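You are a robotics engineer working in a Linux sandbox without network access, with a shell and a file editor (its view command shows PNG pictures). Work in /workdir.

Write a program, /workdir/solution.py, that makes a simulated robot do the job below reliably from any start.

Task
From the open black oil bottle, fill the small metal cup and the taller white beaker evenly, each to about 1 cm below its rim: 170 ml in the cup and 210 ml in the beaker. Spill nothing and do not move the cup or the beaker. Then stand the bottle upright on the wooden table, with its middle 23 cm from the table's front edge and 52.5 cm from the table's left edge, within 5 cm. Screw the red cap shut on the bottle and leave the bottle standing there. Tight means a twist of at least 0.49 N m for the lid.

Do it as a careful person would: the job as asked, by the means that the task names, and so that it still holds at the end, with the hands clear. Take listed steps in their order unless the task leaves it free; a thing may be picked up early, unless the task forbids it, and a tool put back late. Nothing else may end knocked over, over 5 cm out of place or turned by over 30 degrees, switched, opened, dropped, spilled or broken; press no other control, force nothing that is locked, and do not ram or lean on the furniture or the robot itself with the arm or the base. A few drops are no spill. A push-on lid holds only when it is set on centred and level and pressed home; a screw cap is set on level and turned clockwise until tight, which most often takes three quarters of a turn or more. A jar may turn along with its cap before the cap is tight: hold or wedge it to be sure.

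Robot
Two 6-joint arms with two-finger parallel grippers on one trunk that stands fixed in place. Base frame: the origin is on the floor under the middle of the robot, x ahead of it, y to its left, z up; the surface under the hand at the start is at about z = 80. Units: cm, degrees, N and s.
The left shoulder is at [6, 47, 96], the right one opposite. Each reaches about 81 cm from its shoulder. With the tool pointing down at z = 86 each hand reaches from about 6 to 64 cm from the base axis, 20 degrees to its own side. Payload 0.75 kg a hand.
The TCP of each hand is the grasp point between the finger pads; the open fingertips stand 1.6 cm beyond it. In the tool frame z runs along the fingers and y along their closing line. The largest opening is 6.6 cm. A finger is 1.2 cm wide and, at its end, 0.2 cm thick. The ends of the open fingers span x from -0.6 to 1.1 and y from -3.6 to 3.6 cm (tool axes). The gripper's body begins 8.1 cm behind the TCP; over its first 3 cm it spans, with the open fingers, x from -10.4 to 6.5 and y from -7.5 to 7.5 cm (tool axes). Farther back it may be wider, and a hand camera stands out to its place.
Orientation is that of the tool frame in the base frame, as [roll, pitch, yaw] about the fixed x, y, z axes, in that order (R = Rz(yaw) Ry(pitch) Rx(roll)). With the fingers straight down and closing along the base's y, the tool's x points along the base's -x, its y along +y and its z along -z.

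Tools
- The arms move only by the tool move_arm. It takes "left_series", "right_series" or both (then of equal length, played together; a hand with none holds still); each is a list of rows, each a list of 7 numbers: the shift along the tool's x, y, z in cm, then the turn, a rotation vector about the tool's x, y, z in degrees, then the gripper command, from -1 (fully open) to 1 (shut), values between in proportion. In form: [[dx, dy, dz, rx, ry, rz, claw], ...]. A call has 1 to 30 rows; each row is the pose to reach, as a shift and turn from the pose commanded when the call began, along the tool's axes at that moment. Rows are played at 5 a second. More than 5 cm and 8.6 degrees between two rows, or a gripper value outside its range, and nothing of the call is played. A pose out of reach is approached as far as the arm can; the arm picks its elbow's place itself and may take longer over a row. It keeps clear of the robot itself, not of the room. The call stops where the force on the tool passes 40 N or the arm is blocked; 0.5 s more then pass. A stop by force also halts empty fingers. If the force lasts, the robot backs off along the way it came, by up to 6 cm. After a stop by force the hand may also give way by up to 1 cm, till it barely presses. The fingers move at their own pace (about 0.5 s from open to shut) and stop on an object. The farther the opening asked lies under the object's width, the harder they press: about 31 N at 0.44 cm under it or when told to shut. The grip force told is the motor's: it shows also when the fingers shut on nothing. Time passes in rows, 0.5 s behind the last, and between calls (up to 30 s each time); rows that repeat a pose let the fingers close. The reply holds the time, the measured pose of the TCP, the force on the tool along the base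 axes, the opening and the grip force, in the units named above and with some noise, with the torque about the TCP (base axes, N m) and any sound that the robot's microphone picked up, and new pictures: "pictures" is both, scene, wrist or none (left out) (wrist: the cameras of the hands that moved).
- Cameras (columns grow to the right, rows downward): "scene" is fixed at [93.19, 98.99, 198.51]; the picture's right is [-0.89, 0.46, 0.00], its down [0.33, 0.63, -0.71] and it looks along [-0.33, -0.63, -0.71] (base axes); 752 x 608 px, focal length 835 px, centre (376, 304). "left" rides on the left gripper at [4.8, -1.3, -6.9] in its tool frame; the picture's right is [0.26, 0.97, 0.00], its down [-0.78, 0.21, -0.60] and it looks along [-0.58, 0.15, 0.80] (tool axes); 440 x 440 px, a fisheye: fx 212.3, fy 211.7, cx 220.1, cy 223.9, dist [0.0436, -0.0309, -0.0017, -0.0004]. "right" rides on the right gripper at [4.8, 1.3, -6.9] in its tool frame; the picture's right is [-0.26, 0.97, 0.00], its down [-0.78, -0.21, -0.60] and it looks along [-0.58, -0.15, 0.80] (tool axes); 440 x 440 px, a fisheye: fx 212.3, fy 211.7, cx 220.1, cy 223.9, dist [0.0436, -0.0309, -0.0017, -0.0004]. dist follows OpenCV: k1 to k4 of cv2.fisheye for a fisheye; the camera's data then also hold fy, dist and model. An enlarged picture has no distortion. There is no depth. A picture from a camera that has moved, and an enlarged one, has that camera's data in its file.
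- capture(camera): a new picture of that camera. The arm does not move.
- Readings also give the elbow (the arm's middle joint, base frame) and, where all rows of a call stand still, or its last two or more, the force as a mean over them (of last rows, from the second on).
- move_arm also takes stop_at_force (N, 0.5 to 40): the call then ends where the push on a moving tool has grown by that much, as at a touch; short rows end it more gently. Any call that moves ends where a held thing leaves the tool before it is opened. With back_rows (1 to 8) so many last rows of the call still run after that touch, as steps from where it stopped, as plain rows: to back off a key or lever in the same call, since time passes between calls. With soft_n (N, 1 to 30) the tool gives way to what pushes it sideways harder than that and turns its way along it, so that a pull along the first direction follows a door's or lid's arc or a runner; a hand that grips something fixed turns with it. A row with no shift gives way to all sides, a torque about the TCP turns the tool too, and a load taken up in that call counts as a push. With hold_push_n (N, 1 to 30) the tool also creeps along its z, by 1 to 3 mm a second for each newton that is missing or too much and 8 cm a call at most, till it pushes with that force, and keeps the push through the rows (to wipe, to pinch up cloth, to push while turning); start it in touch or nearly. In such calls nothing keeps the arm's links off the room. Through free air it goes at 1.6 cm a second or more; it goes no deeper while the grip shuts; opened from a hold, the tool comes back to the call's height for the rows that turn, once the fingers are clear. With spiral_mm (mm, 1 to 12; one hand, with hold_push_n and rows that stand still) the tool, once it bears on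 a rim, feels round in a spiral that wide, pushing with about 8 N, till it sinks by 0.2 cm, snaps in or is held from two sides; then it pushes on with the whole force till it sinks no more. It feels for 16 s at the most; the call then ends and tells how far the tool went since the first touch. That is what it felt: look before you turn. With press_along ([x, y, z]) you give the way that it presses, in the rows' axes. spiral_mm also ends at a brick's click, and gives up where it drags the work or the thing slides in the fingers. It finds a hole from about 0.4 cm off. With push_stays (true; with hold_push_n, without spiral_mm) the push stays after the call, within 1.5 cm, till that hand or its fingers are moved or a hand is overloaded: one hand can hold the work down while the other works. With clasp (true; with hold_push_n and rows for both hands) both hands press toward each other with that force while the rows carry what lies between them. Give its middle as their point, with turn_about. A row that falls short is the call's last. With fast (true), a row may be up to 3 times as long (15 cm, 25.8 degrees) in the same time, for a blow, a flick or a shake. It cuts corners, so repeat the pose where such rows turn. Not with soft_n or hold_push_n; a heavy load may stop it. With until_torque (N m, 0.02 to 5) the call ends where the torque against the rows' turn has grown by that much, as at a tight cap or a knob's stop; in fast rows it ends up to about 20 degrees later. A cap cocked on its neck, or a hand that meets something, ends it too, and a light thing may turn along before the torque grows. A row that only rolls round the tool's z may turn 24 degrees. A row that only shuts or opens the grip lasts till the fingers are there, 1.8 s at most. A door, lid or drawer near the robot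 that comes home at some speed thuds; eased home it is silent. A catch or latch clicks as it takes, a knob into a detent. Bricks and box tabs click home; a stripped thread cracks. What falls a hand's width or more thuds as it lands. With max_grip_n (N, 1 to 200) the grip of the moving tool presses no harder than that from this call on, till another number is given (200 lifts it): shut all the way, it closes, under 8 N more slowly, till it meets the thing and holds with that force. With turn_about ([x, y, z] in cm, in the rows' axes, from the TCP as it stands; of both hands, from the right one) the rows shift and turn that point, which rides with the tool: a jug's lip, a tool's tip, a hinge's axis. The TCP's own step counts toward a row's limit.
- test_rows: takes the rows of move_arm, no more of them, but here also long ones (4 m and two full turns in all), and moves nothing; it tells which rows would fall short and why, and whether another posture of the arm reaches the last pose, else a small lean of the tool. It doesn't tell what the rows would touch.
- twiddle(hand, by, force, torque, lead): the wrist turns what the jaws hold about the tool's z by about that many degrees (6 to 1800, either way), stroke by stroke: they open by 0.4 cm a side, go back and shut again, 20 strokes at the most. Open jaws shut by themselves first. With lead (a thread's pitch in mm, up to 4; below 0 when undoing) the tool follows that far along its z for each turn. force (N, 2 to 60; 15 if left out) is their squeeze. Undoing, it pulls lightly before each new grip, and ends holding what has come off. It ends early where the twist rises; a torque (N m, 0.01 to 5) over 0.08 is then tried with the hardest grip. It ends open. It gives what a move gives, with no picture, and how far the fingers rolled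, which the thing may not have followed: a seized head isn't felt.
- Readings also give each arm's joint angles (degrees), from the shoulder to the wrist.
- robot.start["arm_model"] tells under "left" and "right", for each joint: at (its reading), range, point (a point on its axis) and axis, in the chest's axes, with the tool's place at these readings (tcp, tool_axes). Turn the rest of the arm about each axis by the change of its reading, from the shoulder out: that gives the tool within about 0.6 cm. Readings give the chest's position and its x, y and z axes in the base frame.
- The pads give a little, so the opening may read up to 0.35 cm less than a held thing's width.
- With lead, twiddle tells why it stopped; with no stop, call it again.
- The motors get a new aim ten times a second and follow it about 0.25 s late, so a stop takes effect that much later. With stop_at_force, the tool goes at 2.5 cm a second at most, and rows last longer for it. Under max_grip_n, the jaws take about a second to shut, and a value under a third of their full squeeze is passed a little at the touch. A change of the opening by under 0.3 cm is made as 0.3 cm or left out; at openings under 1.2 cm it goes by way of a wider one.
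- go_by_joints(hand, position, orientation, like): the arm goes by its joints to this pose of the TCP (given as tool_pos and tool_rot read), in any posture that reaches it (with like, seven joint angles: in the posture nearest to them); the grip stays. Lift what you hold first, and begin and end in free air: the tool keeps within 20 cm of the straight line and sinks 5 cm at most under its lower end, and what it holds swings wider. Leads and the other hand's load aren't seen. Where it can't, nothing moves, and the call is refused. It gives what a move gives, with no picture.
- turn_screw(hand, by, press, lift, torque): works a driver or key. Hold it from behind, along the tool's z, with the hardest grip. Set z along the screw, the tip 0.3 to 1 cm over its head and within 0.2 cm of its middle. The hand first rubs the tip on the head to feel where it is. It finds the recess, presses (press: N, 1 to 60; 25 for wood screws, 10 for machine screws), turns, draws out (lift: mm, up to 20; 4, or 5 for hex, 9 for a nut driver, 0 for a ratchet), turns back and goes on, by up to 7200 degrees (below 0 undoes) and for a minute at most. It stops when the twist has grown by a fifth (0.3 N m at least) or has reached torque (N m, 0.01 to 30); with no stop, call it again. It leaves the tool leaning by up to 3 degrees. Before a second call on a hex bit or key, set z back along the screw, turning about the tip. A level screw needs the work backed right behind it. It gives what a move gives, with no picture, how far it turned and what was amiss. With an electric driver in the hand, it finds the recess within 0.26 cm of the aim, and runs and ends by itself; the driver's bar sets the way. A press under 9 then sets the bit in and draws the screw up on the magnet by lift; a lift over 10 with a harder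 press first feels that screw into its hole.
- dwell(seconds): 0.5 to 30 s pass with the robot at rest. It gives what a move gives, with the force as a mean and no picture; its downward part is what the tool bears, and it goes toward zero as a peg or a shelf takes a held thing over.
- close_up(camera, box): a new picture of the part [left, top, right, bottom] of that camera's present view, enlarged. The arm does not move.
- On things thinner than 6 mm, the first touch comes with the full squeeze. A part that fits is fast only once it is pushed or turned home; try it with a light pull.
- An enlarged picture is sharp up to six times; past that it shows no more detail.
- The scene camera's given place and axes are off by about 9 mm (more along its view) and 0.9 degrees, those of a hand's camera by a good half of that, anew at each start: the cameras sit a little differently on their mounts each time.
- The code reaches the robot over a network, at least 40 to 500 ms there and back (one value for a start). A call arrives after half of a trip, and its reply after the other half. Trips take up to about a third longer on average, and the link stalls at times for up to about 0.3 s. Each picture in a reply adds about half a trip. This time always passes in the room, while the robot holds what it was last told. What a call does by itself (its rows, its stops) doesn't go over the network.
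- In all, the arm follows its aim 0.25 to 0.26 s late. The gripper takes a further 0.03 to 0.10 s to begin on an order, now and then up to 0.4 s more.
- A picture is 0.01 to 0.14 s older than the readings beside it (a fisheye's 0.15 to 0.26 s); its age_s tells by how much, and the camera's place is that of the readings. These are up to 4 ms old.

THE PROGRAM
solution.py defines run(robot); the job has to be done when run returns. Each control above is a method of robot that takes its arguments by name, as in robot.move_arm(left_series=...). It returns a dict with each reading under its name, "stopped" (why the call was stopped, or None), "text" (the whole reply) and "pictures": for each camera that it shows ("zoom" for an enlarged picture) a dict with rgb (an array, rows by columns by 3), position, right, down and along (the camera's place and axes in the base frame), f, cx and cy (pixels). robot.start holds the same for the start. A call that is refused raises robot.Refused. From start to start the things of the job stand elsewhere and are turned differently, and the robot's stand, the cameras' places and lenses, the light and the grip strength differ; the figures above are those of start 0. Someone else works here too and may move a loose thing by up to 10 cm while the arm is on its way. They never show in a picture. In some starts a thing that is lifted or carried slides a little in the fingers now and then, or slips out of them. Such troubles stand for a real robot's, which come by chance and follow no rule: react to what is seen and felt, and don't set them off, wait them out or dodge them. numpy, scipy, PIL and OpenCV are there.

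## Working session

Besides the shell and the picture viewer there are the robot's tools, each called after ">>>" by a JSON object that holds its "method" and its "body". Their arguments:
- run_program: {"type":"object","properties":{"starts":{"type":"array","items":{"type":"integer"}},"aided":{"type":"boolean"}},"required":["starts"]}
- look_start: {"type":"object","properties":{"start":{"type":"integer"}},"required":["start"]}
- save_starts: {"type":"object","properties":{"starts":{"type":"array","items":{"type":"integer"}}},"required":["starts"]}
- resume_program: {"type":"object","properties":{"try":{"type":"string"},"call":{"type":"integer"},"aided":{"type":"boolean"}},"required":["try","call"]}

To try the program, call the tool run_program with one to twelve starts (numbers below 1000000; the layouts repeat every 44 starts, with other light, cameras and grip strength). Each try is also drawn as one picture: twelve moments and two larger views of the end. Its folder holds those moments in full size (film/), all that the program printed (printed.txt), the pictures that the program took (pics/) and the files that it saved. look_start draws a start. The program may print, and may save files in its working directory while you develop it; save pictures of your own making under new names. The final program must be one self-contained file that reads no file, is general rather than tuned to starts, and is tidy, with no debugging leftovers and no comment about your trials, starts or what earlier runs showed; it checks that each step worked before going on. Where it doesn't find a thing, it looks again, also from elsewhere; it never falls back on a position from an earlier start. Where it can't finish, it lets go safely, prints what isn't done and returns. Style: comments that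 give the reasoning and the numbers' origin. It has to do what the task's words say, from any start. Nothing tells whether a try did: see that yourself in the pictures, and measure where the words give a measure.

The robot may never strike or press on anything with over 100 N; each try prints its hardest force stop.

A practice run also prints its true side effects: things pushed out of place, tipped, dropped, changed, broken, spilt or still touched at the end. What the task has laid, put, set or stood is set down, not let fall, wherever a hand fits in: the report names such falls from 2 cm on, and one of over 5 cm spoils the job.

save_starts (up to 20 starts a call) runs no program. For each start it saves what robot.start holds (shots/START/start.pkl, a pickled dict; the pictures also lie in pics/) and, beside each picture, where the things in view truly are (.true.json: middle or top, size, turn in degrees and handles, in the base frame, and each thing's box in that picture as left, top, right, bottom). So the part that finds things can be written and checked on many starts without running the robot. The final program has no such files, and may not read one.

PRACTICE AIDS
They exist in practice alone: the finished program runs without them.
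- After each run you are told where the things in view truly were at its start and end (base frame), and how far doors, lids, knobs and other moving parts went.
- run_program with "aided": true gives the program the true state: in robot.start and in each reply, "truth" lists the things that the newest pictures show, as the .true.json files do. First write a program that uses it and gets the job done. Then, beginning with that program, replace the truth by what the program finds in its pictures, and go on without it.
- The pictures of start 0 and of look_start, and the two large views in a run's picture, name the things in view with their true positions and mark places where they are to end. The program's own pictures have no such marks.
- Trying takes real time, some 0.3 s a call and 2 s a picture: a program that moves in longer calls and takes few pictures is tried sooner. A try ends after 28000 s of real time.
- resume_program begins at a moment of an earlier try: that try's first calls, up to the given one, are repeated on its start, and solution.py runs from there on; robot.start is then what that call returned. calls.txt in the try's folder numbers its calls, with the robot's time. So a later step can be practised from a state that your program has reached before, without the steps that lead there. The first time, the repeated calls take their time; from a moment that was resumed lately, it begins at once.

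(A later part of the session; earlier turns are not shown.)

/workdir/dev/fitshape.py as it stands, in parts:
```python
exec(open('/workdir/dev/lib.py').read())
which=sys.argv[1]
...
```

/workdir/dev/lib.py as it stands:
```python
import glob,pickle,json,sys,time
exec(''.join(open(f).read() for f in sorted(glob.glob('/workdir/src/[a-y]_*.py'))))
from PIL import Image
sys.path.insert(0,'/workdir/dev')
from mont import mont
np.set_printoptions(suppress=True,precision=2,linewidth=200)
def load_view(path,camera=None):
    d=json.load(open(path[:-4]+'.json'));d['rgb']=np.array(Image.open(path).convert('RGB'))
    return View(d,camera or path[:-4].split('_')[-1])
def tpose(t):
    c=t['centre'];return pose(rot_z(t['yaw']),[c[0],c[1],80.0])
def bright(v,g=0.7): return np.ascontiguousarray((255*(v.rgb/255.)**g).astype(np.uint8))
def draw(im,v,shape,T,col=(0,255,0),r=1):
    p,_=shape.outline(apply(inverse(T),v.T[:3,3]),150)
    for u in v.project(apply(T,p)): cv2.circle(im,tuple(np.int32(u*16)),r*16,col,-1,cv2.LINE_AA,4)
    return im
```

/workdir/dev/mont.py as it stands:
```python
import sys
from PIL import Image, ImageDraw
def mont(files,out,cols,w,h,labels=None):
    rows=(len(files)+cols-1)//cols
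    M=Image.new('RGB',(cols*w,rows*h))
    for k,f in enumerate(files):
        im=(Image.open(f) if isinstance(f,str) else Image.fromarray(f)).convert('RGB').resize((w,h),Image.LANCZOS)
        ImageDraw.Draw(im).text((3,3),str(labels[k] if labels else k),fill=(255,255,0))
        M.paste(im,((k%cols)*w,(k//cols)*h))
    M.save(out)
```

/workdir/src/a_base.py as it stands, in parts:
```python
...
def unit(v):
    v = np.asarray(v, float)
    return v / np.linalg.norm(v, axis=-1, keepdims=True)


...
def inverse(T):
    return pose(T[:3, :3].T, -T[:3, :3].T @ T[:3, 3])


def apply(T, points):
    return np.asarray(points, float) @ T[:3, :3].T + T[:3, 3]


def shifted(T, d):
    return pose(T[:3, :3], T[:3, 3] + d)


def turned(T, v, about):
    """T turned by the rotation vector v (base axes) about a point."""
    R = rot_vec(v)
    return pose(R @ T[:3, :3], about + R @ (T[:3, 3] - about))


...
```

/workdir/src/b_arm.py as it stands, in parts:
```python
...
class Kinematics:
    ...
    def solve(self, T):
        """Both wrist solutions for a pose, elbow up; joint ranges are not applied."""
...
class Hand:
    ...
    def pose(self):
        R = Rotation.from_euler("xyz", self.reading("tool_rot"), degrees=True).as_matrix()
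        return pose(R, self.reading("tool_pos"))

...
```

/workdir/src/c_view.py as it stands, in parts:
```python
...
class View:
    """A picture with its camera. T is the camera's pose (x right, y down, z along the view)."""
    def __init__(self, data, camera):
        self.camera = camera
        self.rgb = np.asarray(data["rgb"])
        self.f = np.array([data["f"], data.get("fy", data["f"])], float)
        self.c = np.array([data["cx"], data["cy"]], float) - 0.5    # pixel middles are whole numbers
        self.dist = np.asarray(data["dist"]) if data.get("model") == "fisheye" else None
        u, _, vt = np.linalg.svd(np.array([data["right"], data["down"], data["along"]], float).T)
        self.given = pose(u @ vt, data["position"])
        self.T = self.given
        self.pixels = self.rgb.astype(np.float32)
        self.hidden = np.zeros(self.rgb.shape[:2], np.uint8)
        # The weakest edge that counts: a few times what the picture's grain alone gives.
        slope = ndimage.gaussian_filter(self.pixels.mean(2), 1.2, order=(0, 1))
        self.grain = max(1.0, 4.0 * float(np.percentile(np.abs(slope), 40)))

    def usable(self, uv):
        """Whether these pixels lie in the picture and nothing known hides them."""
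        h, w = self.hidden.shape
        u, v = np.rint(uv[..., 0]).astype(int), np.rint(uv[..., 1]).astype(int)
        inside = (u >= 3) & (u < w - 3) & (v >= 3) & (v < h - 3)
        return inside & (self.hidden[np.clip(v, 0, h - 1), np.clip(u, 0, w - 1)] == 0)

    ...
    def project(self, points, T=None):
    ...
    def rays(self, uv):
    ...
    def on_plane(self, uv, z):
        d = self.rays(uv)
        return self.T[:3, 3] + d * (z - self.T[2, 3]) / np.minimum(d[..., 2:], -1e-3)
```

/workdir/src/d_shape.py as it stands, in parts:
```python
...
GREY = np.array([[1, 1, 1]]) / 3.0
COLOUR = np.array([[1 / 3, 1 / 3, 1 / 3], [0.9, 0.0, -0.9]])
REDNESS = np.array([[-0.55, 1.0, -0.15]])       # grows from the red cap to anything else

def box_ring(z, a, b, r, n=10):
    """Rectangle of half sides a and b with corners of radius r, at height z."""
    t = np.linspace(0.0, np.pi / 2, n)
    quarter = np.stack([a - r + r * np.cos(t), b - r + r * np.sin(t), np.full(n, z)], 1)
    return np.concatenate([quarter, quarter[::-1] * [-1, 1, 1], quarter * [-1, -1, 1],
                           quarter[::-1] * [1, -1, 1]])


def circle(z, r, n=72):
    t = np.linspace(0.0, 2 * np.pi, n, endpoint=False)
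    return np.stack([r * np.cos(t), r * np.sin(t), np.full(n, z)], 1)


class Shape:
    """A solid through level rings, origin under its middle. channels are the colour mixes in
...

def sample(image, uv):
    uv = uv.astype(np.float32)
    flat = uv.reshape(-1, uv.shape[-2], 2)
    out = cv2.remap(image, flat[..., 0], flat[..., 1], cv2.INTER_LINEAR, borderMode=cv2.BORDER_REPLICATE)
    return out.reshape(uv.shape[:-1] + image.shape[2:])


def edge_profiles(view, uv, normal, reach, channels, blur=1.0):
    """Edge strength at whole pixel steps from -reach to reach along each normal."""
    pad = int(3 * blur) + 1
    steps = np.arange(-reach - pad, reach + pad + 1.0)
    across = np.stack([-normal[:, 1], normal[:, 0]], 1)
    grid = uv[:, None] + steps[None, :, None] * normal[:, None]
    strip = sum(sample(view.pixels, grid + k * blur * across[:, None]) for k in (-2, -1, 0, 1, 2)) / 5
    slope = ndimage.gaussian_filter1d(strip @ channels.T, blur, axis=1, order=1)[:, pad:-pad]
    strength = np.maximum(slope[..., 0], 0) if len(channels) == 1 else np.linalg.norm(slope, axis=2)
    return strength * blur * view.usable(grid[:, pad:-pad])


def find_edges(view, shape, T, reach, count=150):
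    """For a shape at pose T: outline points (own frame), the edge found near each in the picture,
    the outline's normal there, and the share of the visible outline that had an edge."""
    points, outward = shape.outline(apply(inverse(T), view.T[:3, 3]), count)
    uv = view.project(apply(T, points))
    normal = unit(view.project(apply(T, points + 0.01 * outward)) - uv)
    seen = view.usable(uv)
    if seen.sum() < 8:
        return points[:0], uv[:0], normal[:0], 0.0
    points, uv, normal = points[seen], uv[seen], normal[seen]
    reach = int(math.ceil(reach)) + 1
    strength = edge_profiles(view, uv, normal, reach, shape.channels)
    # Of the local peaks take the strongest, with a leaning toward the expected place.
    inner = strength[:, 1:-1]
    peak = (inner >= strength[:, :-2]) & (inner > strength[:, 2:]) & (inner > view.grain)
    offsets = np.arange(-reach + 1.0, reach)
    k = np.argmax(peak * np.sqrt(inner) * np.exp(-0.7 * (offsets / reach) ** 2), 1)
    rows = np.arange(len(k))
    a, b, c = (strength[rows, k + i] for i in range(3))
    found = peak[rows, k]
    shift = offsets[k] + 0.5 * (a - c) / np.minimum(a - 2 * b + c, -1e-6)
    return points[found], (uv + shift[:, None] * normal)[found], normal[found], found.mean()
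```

View /workdir/m.png

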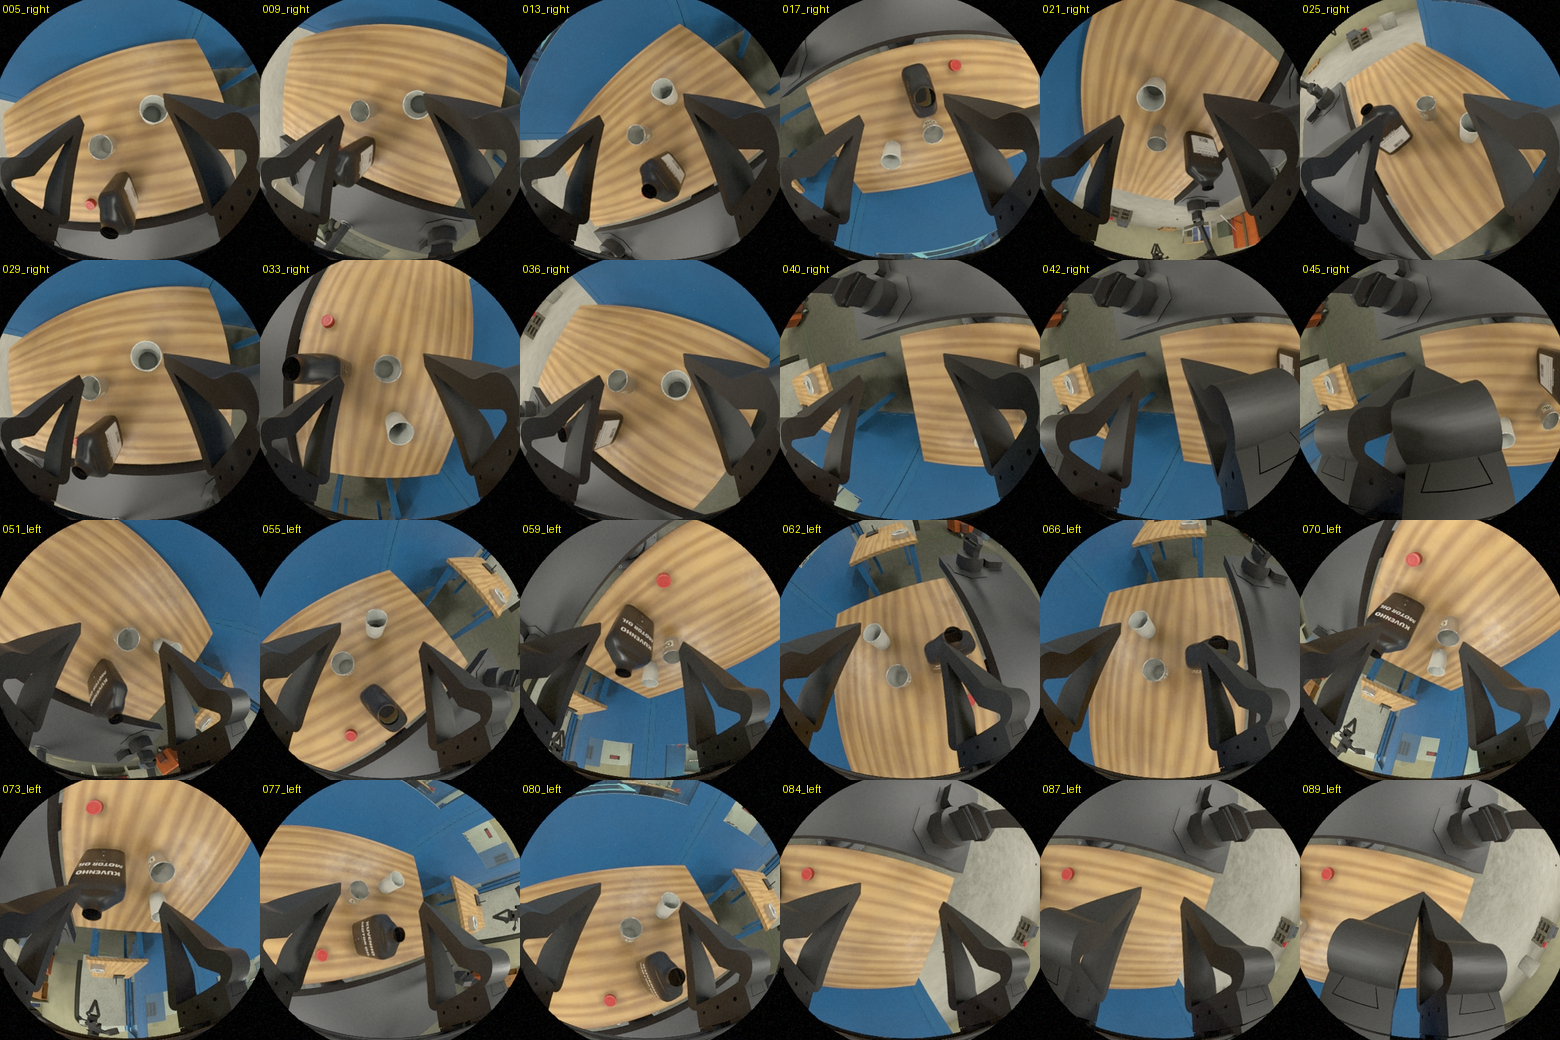

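```bash
cd /workdir && cat > dev/fing.py <<'E'
exec(open('/workdir/dev/lib.py').read())
tr,D=pickle.load(open('/workdir/runs/009_start23/views.pkl','rb'))
ims=[]
for side in('right','left'):
    d=[x for x in D if x[0]==side]
    print([x[4] for x in d[-3:]], (inverse(d[0][2])@View(d[0][3],side).given).round(3))
    a=np.array([x[3]['rgb'] for x in d[:10]]).astype(float)
    m=a.mean(0)
    for im in (m,d[-1][3]['rgb']):
        im=(255*(im/255.)**0.55).astype(np.uint8);im=cv2.resize(im[120:],None,fx=2,fy=2,interpolation=cv2.INTER_CUBIC)
        for k in range(0,440,40):
            cv2.putText(im,str(k),(2*k,10),0,.4,(255,255,0));cv2.putText(im,str(k+120),(0,2*k+4),0,.4,(255,255,0))
            for j in range(0,320,40): cv2.circle(im,(2*k,2*j),1,(0,255,0),-1)
        ims.append(im)
Image.fromarray(np.vstack([np.hstack(ims[:2]),np.hstack(ims[2:])])).save('/workdir/m.png')
E
python3 dev/fing.py
```

```text
[6.59, 3.29, 0.0] [[-0.26 -0.78 -0.58  4.72]
 [ 0.97 -0.2  -0.15  1.27]
 [-0.   -0.6   0.8  -6.87]
 [ 0.    0.    0.    1.  ]]
[6.59, 3.29, 0.0] [[ 0.26 -0.77 -0.58  4.76]
 [ 0.97  0.21  0.15 -1.24]
 [ 0.   -0.6   0.8  -6.92]
 [ 0.    0.    0.    1.  ]]
```

View /workdir/m.png

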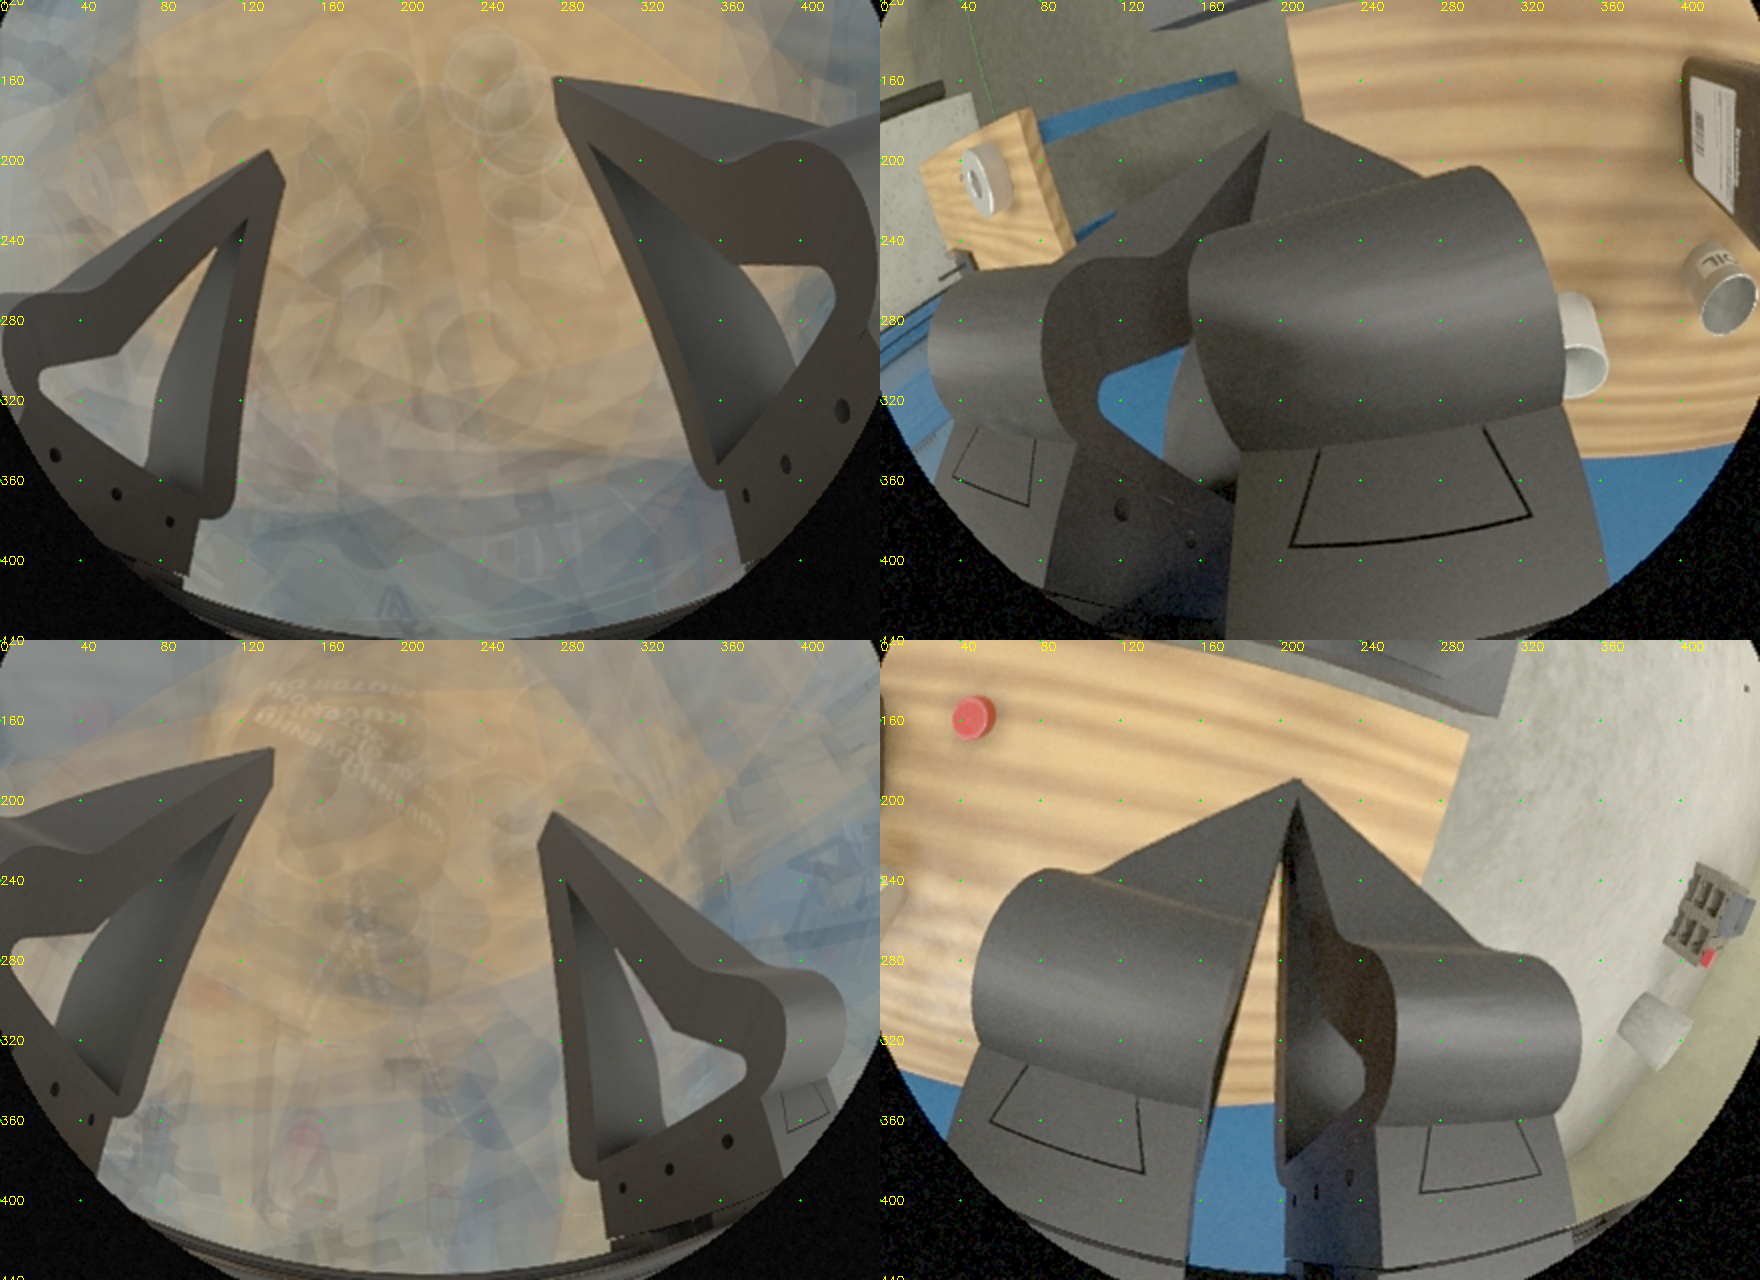

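```bash
cd /workdir && python3 - <<'E'
s=open('src/d_shape.py').read()
s=s.replace('''

def sample(image, uv):''','''

class Segments:
    """Straight edges, each (from, to, a point on its inner side); used like a Shape."""

    def __init__(self, edges, channels):
        self.edges, self.channels = np.array(edges, float), channels
        self.middle = np.zeros(3)

    def visible(self, eye):
        return self.edges

    def outline(self, eye, count=150):
        edges = self.visible(eye)
        lengths = np.linalg.norm(edges[:, 1] - edges[:, 0], axis=1)
        points, outward = [], []
        for (a, b, inner), share in zip(edges, lengths / lengths.sum()):
            on = a + np.linspace(0.06, 0.94, max(5, round(count * share)))[:, None] * (b - a)
            out = unit(np.cross(b - a, on - eye))
            points.append(on), outward.append(out * np.sign(((on - inner) * out).sum(1))[:, None])
        return np.concatenate(points), np.concatenate(outward)


class Slab(Segments):
    """A table top, origin in the middle of its upper face."""

    def __init__(self, depth, width, thickness, channels):
        self.half, self.thickness = np.array([depth, width]) / 2, thickness
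        c = [np.array([x * depth / 2, y * width / 2, 0.0]) for x, y in ((1, 1), (-1, 1), (-1, -1), (1, -1))]
        super().__init__([(c[i], c[(i + 1) % 4], np.zeros(3)) for i in range(4)], channels)

    def visible(self, eye):
        # Where the eye is beyond a side, that side shows, and the outline is its lower edge.
        edges = self.edges.copy()
        for edge in edges:
            middle = (edge[0] + edge[1]) / 2
            if (eye - middle) @ middle > 0:
                edge[:2, 2] = -self.thickness
        return edges


def sample(image, uv):''')
s=s.replace("REDNESS = ","WOOD = np.array([[-1.0, 0.0, 1.0]])             # grows from the orange table to anything else\nREDNESS = ")
open('src/d_shape.py','w').write(s)
E
cat > src/e_fit.py <<'E'
# ---------------------------------------------------------------------------------------------
# Fitting poses of cameras and things to the edges in pictures
# ---------------------------------------------------------------------------------------------

class Node:
    """A pose to be fitted. spread holds how far it may be off at first (one sigma): three shifts
    and three turns about the pivot, along axes (the base's by default). Zero keeps it fixed."""

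    def __init__(self, T, spread=(0.0,) * 6, pivot=(0.0, 0.0, 0.0), axes=None):
        self.prior, self.spread = T.copy(), np.array(spread, float)
        self.pivot = apply(T, pivot)
        self.axes = np.eye(3) if axes is None else axes
        self.x = np.zeros(6)            # the offset from the prior, in sigmas

    @property
    def T(self):
        d = self.x * self.spread
        return shifted(turned(self.prior, self.axes @ d[3:], self.pivot), self.axes @ d[:3])

    def motion(self, points):
        """How base-frame points that ride on this pose move with x: (points, 3, 6)."""
        arm = points - self.pivot - self.axes @ (self.x * self.spread)[:3]
        turn = np.radians(np.cross(self.axes.T[None], arm[:, None])).transpose(0, 2, 1)
        return np.concatenate([np.broadcast_to(self.axes, turn.shape), turn], 2) * self.spread


class Sight:
    """One shape in one picture. After a fit, match is the share of its outline in view that lies
    on an edge, and shown the share that is in view."""

    def __init__(self, view, camera, shape, thing, slack=0.03, count=150):
        self.view, self.camera, self.shape, self.thing = view, camera, shape, thing
        self.slack, self.count = slack, count       # slack: how true the shape is, cm
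        self.match = self.shown = 0.0

    def slopes(self, points, nodes):
        """Pixels of the points (own frame), and how they move with the nodes' x."""
        self.view.T = self.camera.T
        world = apply(self.thing.T, points)
        uv = self.view.project(world)
        lens = np.stack([self.view.project(world + 0.01 * e) - uv for e in np.eye(3)], 2) / 0.01
        J = np.zeros((len(uv), 2, 6 * len(nodes)))
        for i, node in enumerate(nodes):
            sign = (node is self.thing) - (node is self.camera)
            if sign:
                J[:, :, 6 * i:6 * i + 6] = sign * lens @ node.motion(world)
        return uv, J, np.linalg.norm(lens, axis=2).mean(1)

    def outline(self, count):
        self.view.T = self.camera.T
        T = self.thing.T
        points, outward = self.shape.outline(apply(inverse(T), self.view.T[:3, 3]), count)
        uv = self.view.project(apply(T, points))
        return points, unit(self.view.project(apply(T, points + 0.01 * outward)) - uv)


BINS = 16


def edge_maps(view, channels, shrink, spread):
    """For each of 16 edge directions, a map of 0 to 1 of such edges within spread pixels."""
    key = (channels.tobytes(), shrink)
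    if key not in view.maps:
        small = cv2.resize(view.pixels, None, fx=1 / shrink, fy=1 / shrink, interpolation=cv2.INTER_AREA)
        small = cv2.GaussianBlur(small, (0, 0), 0.8) @ channels.T.astype(np.float32)
        gy, gx = np.gradient(small, axis=(0, 1))
        total = (gx * gx + gy * gy).sum(2) + 1e-3
        hidden = cv2.resize(view.hidden, small.shape[1::-1], interpolation=cv2.INTER_NEAREST) > 0
        maps = []
        for a in np.arange(BINS) * 2 * math.pi / BINS:
            g = gx * math.cos(a) + gy * math.sin(a)
            g = (np.maximum(g, 0) ** 2 if len(channels) == 1 else g * g).sum(2)
            m = g / (g + 25.0) * (g / total) ** 2       # half at 5 grey levels a pixel
            m[hidden] = 0.25
            maps.append(m)
        view.maps[key] = {0: np.array(maps)}
    levels = view.maps[key]
    if spread not in levels:
        disc = cv2.getStructuringElement(cv2.MORPH_ELLIPSE, (spread | 1, spread | 1))
        levels[spread] = np.array([cv2.GaussianBlur(cv2.dilate(m, disc), (0, 0), 0.5 * spread)
                                   for m in levels[0]])
    return levels[spread]


def edge_score(view, channels, uv, normal, shrink, spread):
    """Mean of the edge maps at outlines uv (..., points, 2) with those normals."""
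    maps = edge_maps(view, channels, shrink, spread)
    k = np.rint(np.arctan2(normal[..., 1], normal[..., 0]) * BINS / (2 * math.pi)).astype(int) % BINS
    u, v = (np.floor((uv[..., i] + 0.5) / shrink).astype(int) for i in (0, 1))
    h, w = maps.shape[1:]
    inside = (u >= 0) & (u < w) & (v >= 0) & (v < h)
    return np.where(inside, maps[k, np.clip(v, 0, h - 1), np.clip(u, 0, w - 1)], 0.25).mean(-1)


def search(sights, nodes, shrink=1, spreads=(9, 9, 5, 5, 3, 3, 2, 2), tries=1500):
    """Coarse fit: draws poses from the priors and narrows in on those whose outlines meet edges."""
    rng = np.random.default_rng(0)
    free = np.concatenate([n.spread > 0 for n in nodes])
    mean, cov = np.concatenate([n.x for n in nodes]), np.diag(free * 1.3)
    for spread in spreads:
        here = np.concatenate([n.x for n in nodes])
        x = mean + rng.multivariate_normal(np.zeros(len(mean)), cov, tries, method="eigh") * free
        score = -0.002 * (x * x).sum(1)
        for s in sights:
            points, normal = s.outline(s.count // 2)
            uv, J, _ = s.slopes(points, nodes)
            moved = uv + ((x - here) @ J.reshape(-1, len(here)).T).reshape(tries, -1, 2)
            score += edge_score(s.view, s.shape.channels, moved, normal, shrink, spread)
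        best = x[np.argsort(-score)[:tries // 25]]
        mean, cov = best[:len(best) // 2].mean(0), 1.5 * np.cov(best.T)
        for i, node in enumerate(nodes):
            node.x = mean[6 * i:6 * i + 6].copy()


def refine(sights, nodes, reaches=(4.0, 2.5, 1.5, 1.0)):
    """Fine fit by robust least squares. A reach counts in tolerances: 1 px plus the shape's slack.
    Returns the covariance of the nodes' x."""
    for reach in reaches:
        rows, misses, scales, weights = [], [], [], []
        for s in sights:
            s.view.T = s.camera.T
            ppcm = s.view.f[0] / np.linalg.norm(apply(s.thing.T, s.shape.middle) - s.view.T[:3, 3])
            points, edge, normal, s.shown = find_edges(
                s.view, s.shape, s.thing.T, 1.5 * reach * (1.0 + s.slack * ppcm), s.count)
            found = np.isfinite(edge[:, 0])
            s.match = 0.0
            if found.sum() < 6:
                continue
            uv, J, scale = s.slopes(points[found], nodes)
            tolerance = 1.0 + s.slack * scale
            miss = ((edge[found] - uv) * normal[found]).sum(1) / tolerance
            s.match = (np.abs(miss) < 1.0).sum() / len(found)
            rows.append(np.einsum("ni,nij->nj", normal[found], J) / tolerance[:, None])
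            misses.append(miss), scales.append(np.full(len(miss), 0.5 * reach))
            # Neighbours on an outline share their errors: it counts as some 25 points of 0.5 tolerance.
            weights.append(np.full(len(miss), 100.0 / s.count))
        here = np.concatenate([n.x for n in nodes])
        H = np.eye(len(here))
        if not rows:
            break
        J, miss, scale, weight = map(np.concatenate, (rows, misses, scales, weights))
        step = np.zeros(len(here))
        for _ in range(6):
            w = weight / (1 + ((miss - J @ step) / scale) ** 2) ** 2
            H = J.T @ (J * w[:, None]) + np.eye(len(here))
            step = np.linalg.solve(H, J.T @ (w * miss) - here)
        for i, node in enumerate(nodes):
            node.x = node.x + step[6 * i:6 * i + 6]
    for s in sights:
        s.view.T = s.camera.T
    return np.linalg.inv(H)


E
python3 - <<'E'
s=open('/workdir/src/d_shape.py').read()
a=s.index('    """For a shape at pose T: outline points')
b=s.index("    reach = int(math.ceil(reach)) + 1")
s=s[:a]+'''    """For a shape at pose T: its outline's points in view (own frame), the edge found near each in
    the picture (NaN for none), the outline's normal there, and the share of it that is in view."""
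    points, outward = shape.outline(apply(inverse(T), view.T[:3, 3]), count)
    uv = view.project(apply(T, points))
    normal = unit(view.project(apply(T, points + 0.01 * outward)) - uv)
    seen = view.usable(uv)
    if seen.sum() < 8:
        return points[:0], uv[:0], normal[:0], 0.0
    points, uv, normal = points[seen], uv[seen], normal[seen]
'''+s[b:]
s=s.replace('''    found = peak[rows, k]
    shift = offsets[k] + 0.5 * (a - c) / np.minimum(a - 2 * b + c, -1e-6)
    return points[found], (uv + shift[:, None] * normal)[found], normal[found], found.mean()
''','''    shift = offsets[k] + 0.5 * (a - c) / np.minimum(a - 2 * b + c, -1e-6)
    return points, uv + np.where(peak[rows, k], shift, np.nan)[:, None] * normal, normal, seen.mean()
''')
s=s.replace("    return strength * blur * view.usable(grid[:, pad:-pad])","    return strength * blur * view.usable(grid[:, pad:-pad])")
open('/workdir/src/d_shape.py','w').write(s)
s=open('/workdir/src/c_view.py').read()
s=s.replace("""        # The weakest edge""","""        if self.dist is not None:       # a fisheye's picture is round
            self.hidden[:] = 1
            cv2.circle(self.hidden, tuple(int(v) for v in self.c), int(1.06 * self.f[0]), 0, -1)
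        self.maps = {}
        # The weakest edge""")
open('/workdir/src/c_view.py','w').write(s)
E
cat > dev/fitfinger.py <<'E'
exec(open('/workdir/dev/lib.py').read())
items=[]
def toolpose(s,side): return pose(Rotation.from_euler('xyz',s[side+'_tool_rot'],degrees=True).as_matrix(),s[side+'_tool_pos'])
M={'left':[],'right':[]}
for i in range(48):
    s=pickle.load(open(f'/workdir/shots/{i}/start.pkl','rb'))
    for side in M:
        v=View(s['pictures'][side],side);M[side].append(inverse(toolpose(s,side))@v.given);items.append([side,[(v,s[side+'_opening'])]])
for f in glob.glob('/workdir/runs/009_*/views.pkl'):
    tr,D=pickle.load(open(f,'rb'))
    for side in M:
        d=[x for x in D if x[0]==side];items.append([side,[(View(x[3],side),x[4]) for x in d[-6:-1]]])
for side in M:
    m=np.array(M[side]);print(side,m.mean(0).round(4),m[:,:3,3].std(0));u,_,vt=np.linalg.svd(m.mean(0)[:3,:3]);M[side]=pose(u@vt,m.mean(0)[:3,3])
# initial guess by back projection on planes
v=items[-2][1][0][0]
tr,D=pickle.load(open('/workdir/runs/009_start23/views.pkl','rb'));v=View(D[0][3],'right');v.T=M['right']
def tri(a,b):
    o1=v.T[:3,3];d1=v.rays(np.array(a,float));m=np.array([1,-1,1]);o2=o1*m;d2=v.rays(np.array(b,float))*m
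    t=np.linalg.lstsq(np.array([d1,-d2]).T,o2-o1,rcond=None)[0];return (o1+t[0]*d1+o2+t[1]*d2)/2
p=np.array([tri((273,158),(131,195)),tri((275,178),(137,211)),tri((349,357),(117,371)),tri((420,183),(20,275))]);print(p)
p[:,1]-=3.3
p=np.array([[.6,0.1,1.5],[-.6,0.05,1.5],[-3,0.4,-5],[2.3,2.3,-2.5]]) if False else p
def fingers(p,op):
    E=[]
    for sg in(1,-1):
        A,B,C,D=(p+[0,op/2,0])*[1,sg,1];inner=(A+B+C+D)/4
        E+=[(A,B,inner),(B,C,inner),(A,D,inner)]
    return Segments(E,GREY)
nodes=[Node(M[s],(.3,.3,.3,.3,.3,.3)) for s,_ in items];fix=Node(np.eye(4))
for (s,vs),n in zip(items,nodes): search([Sight(v,n,fingers(p,op),fix) for v,op in vs],[n]);[v.maps.clear() for v,_ in vs]
for reach in (5,4,3,3,2,2,2,2,1.5,1.5):
    N=12;Hs=np.zeros((N,N));gs=np.zeros(N);keep=[];rs=[]
    for (s,vs),n in zip(items,nodes):
        Js=[];ms=[]
        for v,op in vs:
            sh=fingers(p,op);v.T=n.T;si=Sight(v,n,sh,fix)
            allp,_=sh.outline(v.T[:3,3]);pts,e,nr,_=find_edges(v,sh,np.eye(4),1.5*reach);ok=np.isfinite(e[:,0]);pts,e,nr=pts[ok],e[ok],nr[ok]
            idx=np.argmin(np.linalg.norm(allp[None]-pts[:,None],axis=2),1)
            uv,J,_=si.slopes(pts,[n]);J=np.einsum('ni,nij->nj',nr,J);Jp=np.zeros((len(pts),N))
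            for k in range(N):
                p2=fingers(p+1e-4*np.eye(N)[k].reshape(4,3),op).outline(v.T[:3,3])[0]
                if len(p2)==len(allp): Jp[:,k]=((v.project(p2[idx])-uv)*nr).sum(1)/1e-4
            Js.append(np.hstack([Jp,J]));ms.append(((e-uv)*nr).sum(1))
        J=np.vstack(Js);m=np.concatenate(ms);w=1/(1+(m/(reach/2))**2)**2/.5**2/4;rs.append(np.median(np.abs(m)))
        H=J.T@(J*w[:,None]);g=J.T@(w*m);H[N:,N:]+=np.eye(6);g[N:]-=n.x
        Ai=np.linalg.inv(H[N:,N:]);Hs+=H[:N,:N]-H[:N,N:]@Ai@H[N:,:N];gs+=g[:N]-H[:N,N:]@Ai@g[N:];keep.append((Ai,g[N:],H[N:,:N]))
    dp=np.linalg.solve(Hs+np.eye(N)*30,gs);p=p+dp.reshape(4,3)
    for n,(Ai,g,Hx) in zip(nodes,keep): n.x=n.x+Ai@(g-Hx@dp)
print(p.round(3),np.percentile(rs,[10,50,90,100]))
X=np.array([n.x*n.spread for n in nodes]);print(X.mean(0),X.std(0),np.abs(X).max(0))
ims=[]
for (s,vs),n in list(zip(items,nodes))[:8]:
    v,op=vs[0];v.T=n.T;ims.append(draw(bright(v),v,fingers(p,op),np.eye(4))[120:400])
mont(ims,'/workdir/m.png',4,440,280)
E
time python3 dev/fitfinger.py
```

```text
left [[ 0.26 -0.78 -0.58  4.78]
 [ 0.97  0.21  0.15 -1.26]
 [-0.   -0.6   0.8  -6.95]
 [ 0.    0.    0.    1.  ]] [0.05 0.04 0.03]
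right [[-0.26 -0.78 -0.58  4.77]
 [ 0.97 -0.21 -0.15  1.26]
 [-0.   -0.6   0.8  -6.84]
 [ 0.    0.    0.    1.  ]] [0.03 0.03 0.04]
[[ 2.55  2.22 -1.23]
 [ 2.06  2.15 -1.48]
 [-0.05  2.81 -5.78]
 [ 3.22  3.81 -4.87]]
[[ 2.08 -0.99 -0.96]
 [ 1.39 -1.02 -1.04]
 [-0.32 -0.55 -5.86]
 [ 2.95  0.91 -5.28]] [0.06 0.08 0.11 0.16]
[ 0.    0.02  0.   -0.04  0.   -0.03] [0.32 0.44 0.36 0.22 0.22 0.26] [0.87 0.93 1.03 0.64 0.74 0.77]
real	0m18.848s
user	0m27.731s
sys	0m1.521s
```

View /workdir/m.png

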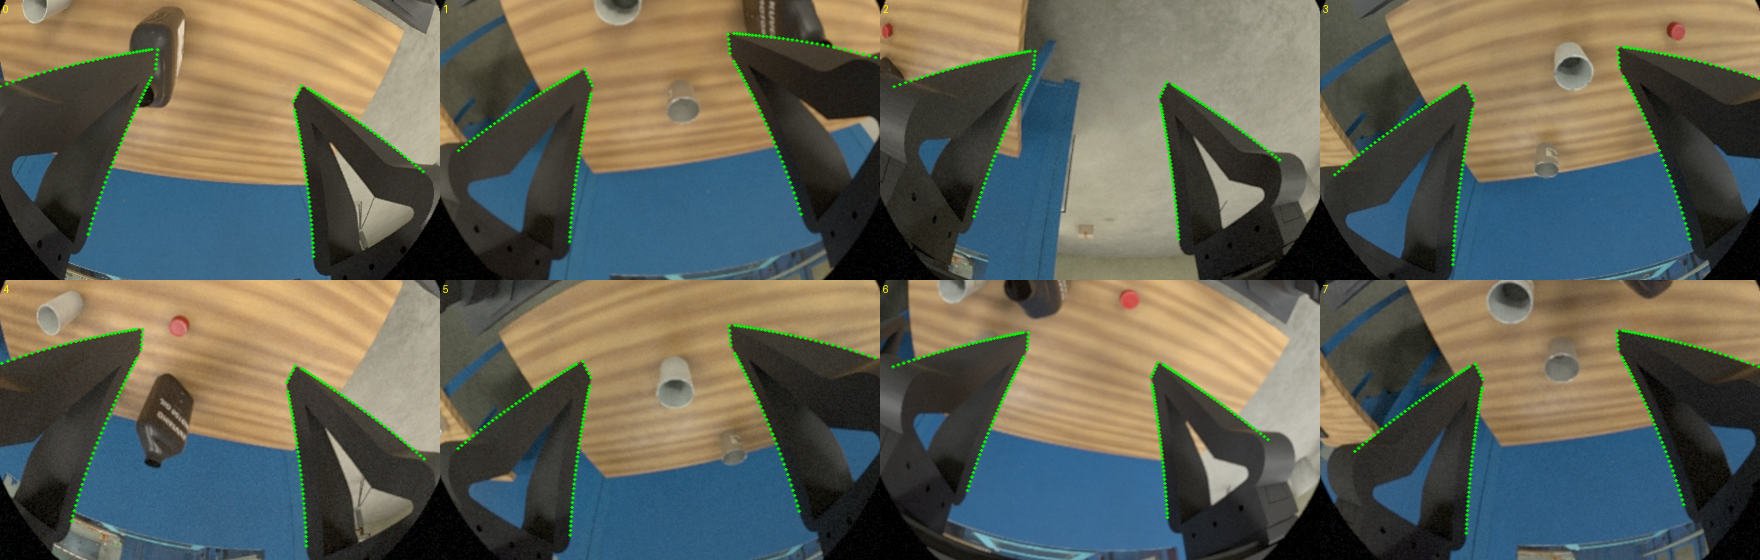

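```bash
cd /workdir && python3 - <<'E'
s=open('dev/fitfinger.py').read()
s=s.replace("p=np.array([[.6,0.1,1.5],[-.6,0.05,1.5],[-3,0.4,-5],[2.3,2.3,-2.5]]) if False else p","p=np.array([[2.08,-.99,-.96],[1.39,-1.02,-1.04],[-.32,-.55,-5.86],[2.95,.91,-5.28]])+[0,3.3,0];o=np.array([4.77,0,-6.9]);p=o+(p-o)*1.44-[0,3.3,0];p[3]=p[0]+0.75*(p[3]-p[0])")
s=s.replace("np.eye(N)*30","np.eye(N)*10").replace("for reach in (5,4,3,3,2,2,2,2,1.5,1.5):","for reach in (8,6,5,4,3,3,2,2,2,2,1.5,1.5,1.5,1.5):").replace("(.3,.3,.3,.3,.3,.3)","(.35,.35,.35,.35,.35,.35)")
open('dev/fitfinger.py','w').write(s)
E
python3 dev/fitfinger.py | tail -5
```

```text
[[ 0.86  0.05  1.71]
 [-0.13  0.    1.57]
 [-2.71  0.72 -5.64]
 [ 2.13  2.93 -4.68]] [0.06 0.08 0.11 0.15]
[ 0.    0.04  0.   -0.05  0.   -0.04] [0.47 0.28 0.52 0.24 0.24 0.25] [1.27 0.78 1.45 0.65 0.79 0.74]
```

```bash
cd /workdir && cat > src/f_things.py <<'E'
# ---------------------------------------------------------------------------------------------
# The things of the job. Their measures were taken from enlarged pictures from many sides.
# ---------------------------------------------------------------------------------------------

TABLE_Z = 80.0
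TABLE = Slab(60.0, 105.0, 3.0, WOOD)
CUP = Shape([circle(0.0, 2.65), circle(0.3, 2.82), circle(7.55, 3.19)], COLOUR, rim=3.19)
BEAKER = Shape([circle(0.0, 2.7), circle(0.3, 2.98), circle(9.1, 3.37)], COLOUR)
CAP = Shape([circle(0.0, 1.97), circle(1.8, 1.94), circle(2.1, 1.87)], REDNESS)
BOTTLE = Shape([box_ring(*row) for row in (
    (0.0, 5.2, 2.15, 1.4), (0.3, 5.55, 2.65, 1.8), (1.0, 5.85, 2.8, 1.9), (15.0, 5.85, 2.8, 1.9),
    (16.0, 5.4, 2.6, 1.9), (17.0, 4.4, 2.1, 1.4), (18.0, 3.35, 2.1, 1.7), (18.7, 2.62, 2.1, 1.9),
    (19.2, 2.1, 2.0, 1.9))] + [circle(19.6, 1.68, 40), circle(21.1, 1.68, 40)], GREY)

# One finger as the hand's camera sees it (tool axes, y from its pad): the two corners of the tip,
# and points far back on the inner and the outer ridge.
FINGER = np.array([[0.86, 0.05, 1.71], [-0.13, 0.0, 1.57], [-2.71, 0.72, -5.64], [2.13, 2.93, -4.68]])
# The bulge of its root, which hides more of the picture.
FINGER_ROOT = np.array([[x, y, z] for x, z in ((1.9, -3.6), (2.8, -4.6), (2.9, -6.0), (2.0, -8.5),
                                                (-2.7, -6.3), (-2.2, -8.5)) for y in (0.7, 3.0)])


def finger_edges(opening):
    edges = []
    for side in (1, -1):
        a, b, c, d = (FINGER + [0, opening / 2, 0]) * [1, side, 1]
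        inner = (a + b + c + d) / 4
        edges += [(a, b, inner), (b, c, inner), (a, d, inner)]
    return Segments(edges, GREY)


def hide_solid(view, points, grow=3):
    """Marks what a convex solid (base-frame corners) covers in a picture."""
    i, j = np.triu_indices(len(points), 1)
    t = np.linspace(0.0, 1.0, 7)[:, None, None]
    cloud = (points[i] * (1 - t) + points[j] * t).reshape(-1, 3)
    ahead = unit(cloud - view.T[:3, 3]) @ view.T[:3, 2] > 0.2
    if ahead.sum() > 2:
        hull = cv2.convexHull(np.clip(view.project(cloud[ahead]), -3000, 3000).astype(np.int32))
        cv2.fillConvexPoly(view.hidden, hull, 1)
        cv2.polylines(view.hidden, [hull], True, 1, 2 * grow + 1)
        view.maps.clear()


def hide_fingers(view, tool, opening):
    for side in (1, -1):
        for part in (np.concatenate([FINGER, FINGER[3:] * [1, 0.25, 1]]), FINGER_ROOT):
            hide_solid(view, apply(tool, (part + [0, opening / 2, 0]) * [1, side, 1]))


E
cat > dev/fittable.py <<'E'
exec(open('/workdir/dev/lib.py').read())
SH={'motor oil bottle':BOTTLE,'oil cup':CUP,'coolant beaker':BEAKER,'lid':CAP}
R=[];ims=[]
for i in range(0,26):
    s=pickle.load(open(f'/workdir/shots/{i}/start.pkl','rb'));v=View(s['pictures']['scene'],'scene')
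    T={t['name']:t for t in json.load(open(f'/workdir/shots/{i}/pics/000_scene.true.json'))['things']}
    cam=Node(v.given,(.55,)*6);tb=Node(pose(None,T['long wooden table']['top']))
    S=[Sight(v,cam,TABLE,tb,slack=.1,count=300)]+[Sight(v,cam,SH[n],Node(tpose(t))) for n,t in T.items() if n in SH]
    search(S,[cam]);refine(S,[cam])
    pts,e,nr,_=find_edges(v,TABLE,tb.T,8,300);W=v.on_plane(e,80.)-tb.T[:3,3]
    row=[]
    for ax,sg in((0,1),(0,-1),(1,1),(1,-1)):
        k=(np.abs(pts[:,ax]*sg-TABLE.half[ax])<1e-3)&np.isfinite(e[:,0])
        if k.sum()<10: row+=[np.nan];continue
        low=pts[k][0,2]<0
        W=v.on_plane(e[k],80.+pts[k][0,2])-tb.T[:3,3]
        R.append((ax,sg,low,np.median(W[:,ax]*sg-TABLE.half[ax]),(v.T[:3,3]-tb.T[:3,3])[ax]*sg-TABLE.half[ax]))
    if i<8:
        im=bright(v)
        for x in S: draw(im,v,x.shape,x.thing.T)
        ims.append(im);print(i,cam.x,[round(x.match,2) for x in S])
R=np.array(R)
for ax,sg in((0,1),(0,-1),(1,1),(1,-1)):
    for low in(0,1):
        k=(R[:,0]==ax)&(R[:,1]==sg)&(R[:,2]==low);print(ax,sg,low,R[k,3])
mont(ims[:3],'/workdir/m.png',3,640,518)
E
python3 dev/fittable.py
```

```text
0 [-0.07  0.37  0.34 -1.02 -0.53 -0.19] [np.float64(0.59), np.float64(1.0), np.float64(0.94), np.float64(0.99), np.float64(0.93)]
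1 [ 0.63  2.26  2.28  0.65  1.11 -0.64] [np.float64(0.69), np.float64(0.85), np.float64(0.8), np.float64(0.83)]
2 [-1.22  0.9  -0.71 -1.3  -1.53 -0.55] [np.float64(1.0), np.float64(0.96), np.float64(0.94), np.float64(0.99), np.float64(0.96)]
3 [-1.04 -0.33 -1.81  0.26  0.54 -0.33] [np.float64(0.86), np.float64(0.86), np.float64(0.87), np.float64(0.98), np.float64(0.98)]
4 [ 1.13 -0.07 -0.19  0.32 -1.19  0.86] [np.float64(0.83), np.float64(1.0), np.float64(0.9), np.float64(0.99), np.float64(1.0)]
5 [-1.05  0.08 -0.2  -0.74  0.35  0.12] [np.float64(1.0), np.float64(0.95), np.float64(0.92), np.float64(0.99), 0.0]
6 [-0.54  4.62 -0.03 -0.38  0.41  0.02] [np.float64(0.96), np.float64(0.76), np.float64(0.92), np.float64(0.99), np.float64(1.0)]
7 [ 1.08  2.54  1.71  0.13 -0.11 -0.6 ] [np.float64(0.82), np.float64(0.85), np.float64(0.83), np.float64(0.99), np.float64(1.0)]
0 1 0 [-0.09  0.03 -0.02 -0.09 -0.03 -0.16 -0.01 -0.01 -0.11 -0.01 -0.1  -0.08 -0.11 -0.    0.01 -0.21 -0.09 -0.   -0.09 -0.02]
0 1 1 [-0.35 -0.46 -0.18 -0.08 -0.04 -0.1 ]
0 -1 0 [-0.09 -0.03  0.   -0.18 -0.18 -0.01 -0.11 -0.24  0.01 -0.16 -0.17 -0.05  0.03 -0.11 -0.14 -0.05 -0.13 -0.17  0.02 -0.08 -0.1  -0.03 -0.06 -0.22 -0.06 -0.03]
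0 -1 1 []
1 1 0 [-0.11 -0.15  0.06  0.01 -0.05 -0.03  0.04  0.08 -0.1  -0.05 -0.11 -0.02  0.01 -0.08 -0.02]
1 1 1 [ 0.26 -0.08  0.19  0.14  0.35  0.49  0.4   0.37  0.16]
1 -1 0 [0.34 0.08 0.11 0.35 0.35 0.25 0.29 0.13 0.17 0.14 0.01]
1 -1 1 [ 0.07  0.18 -0.03  0.05 -0.04 -0.03  0.04  0.01  0.16  0.06 -0.05  0.09  0.03]
```

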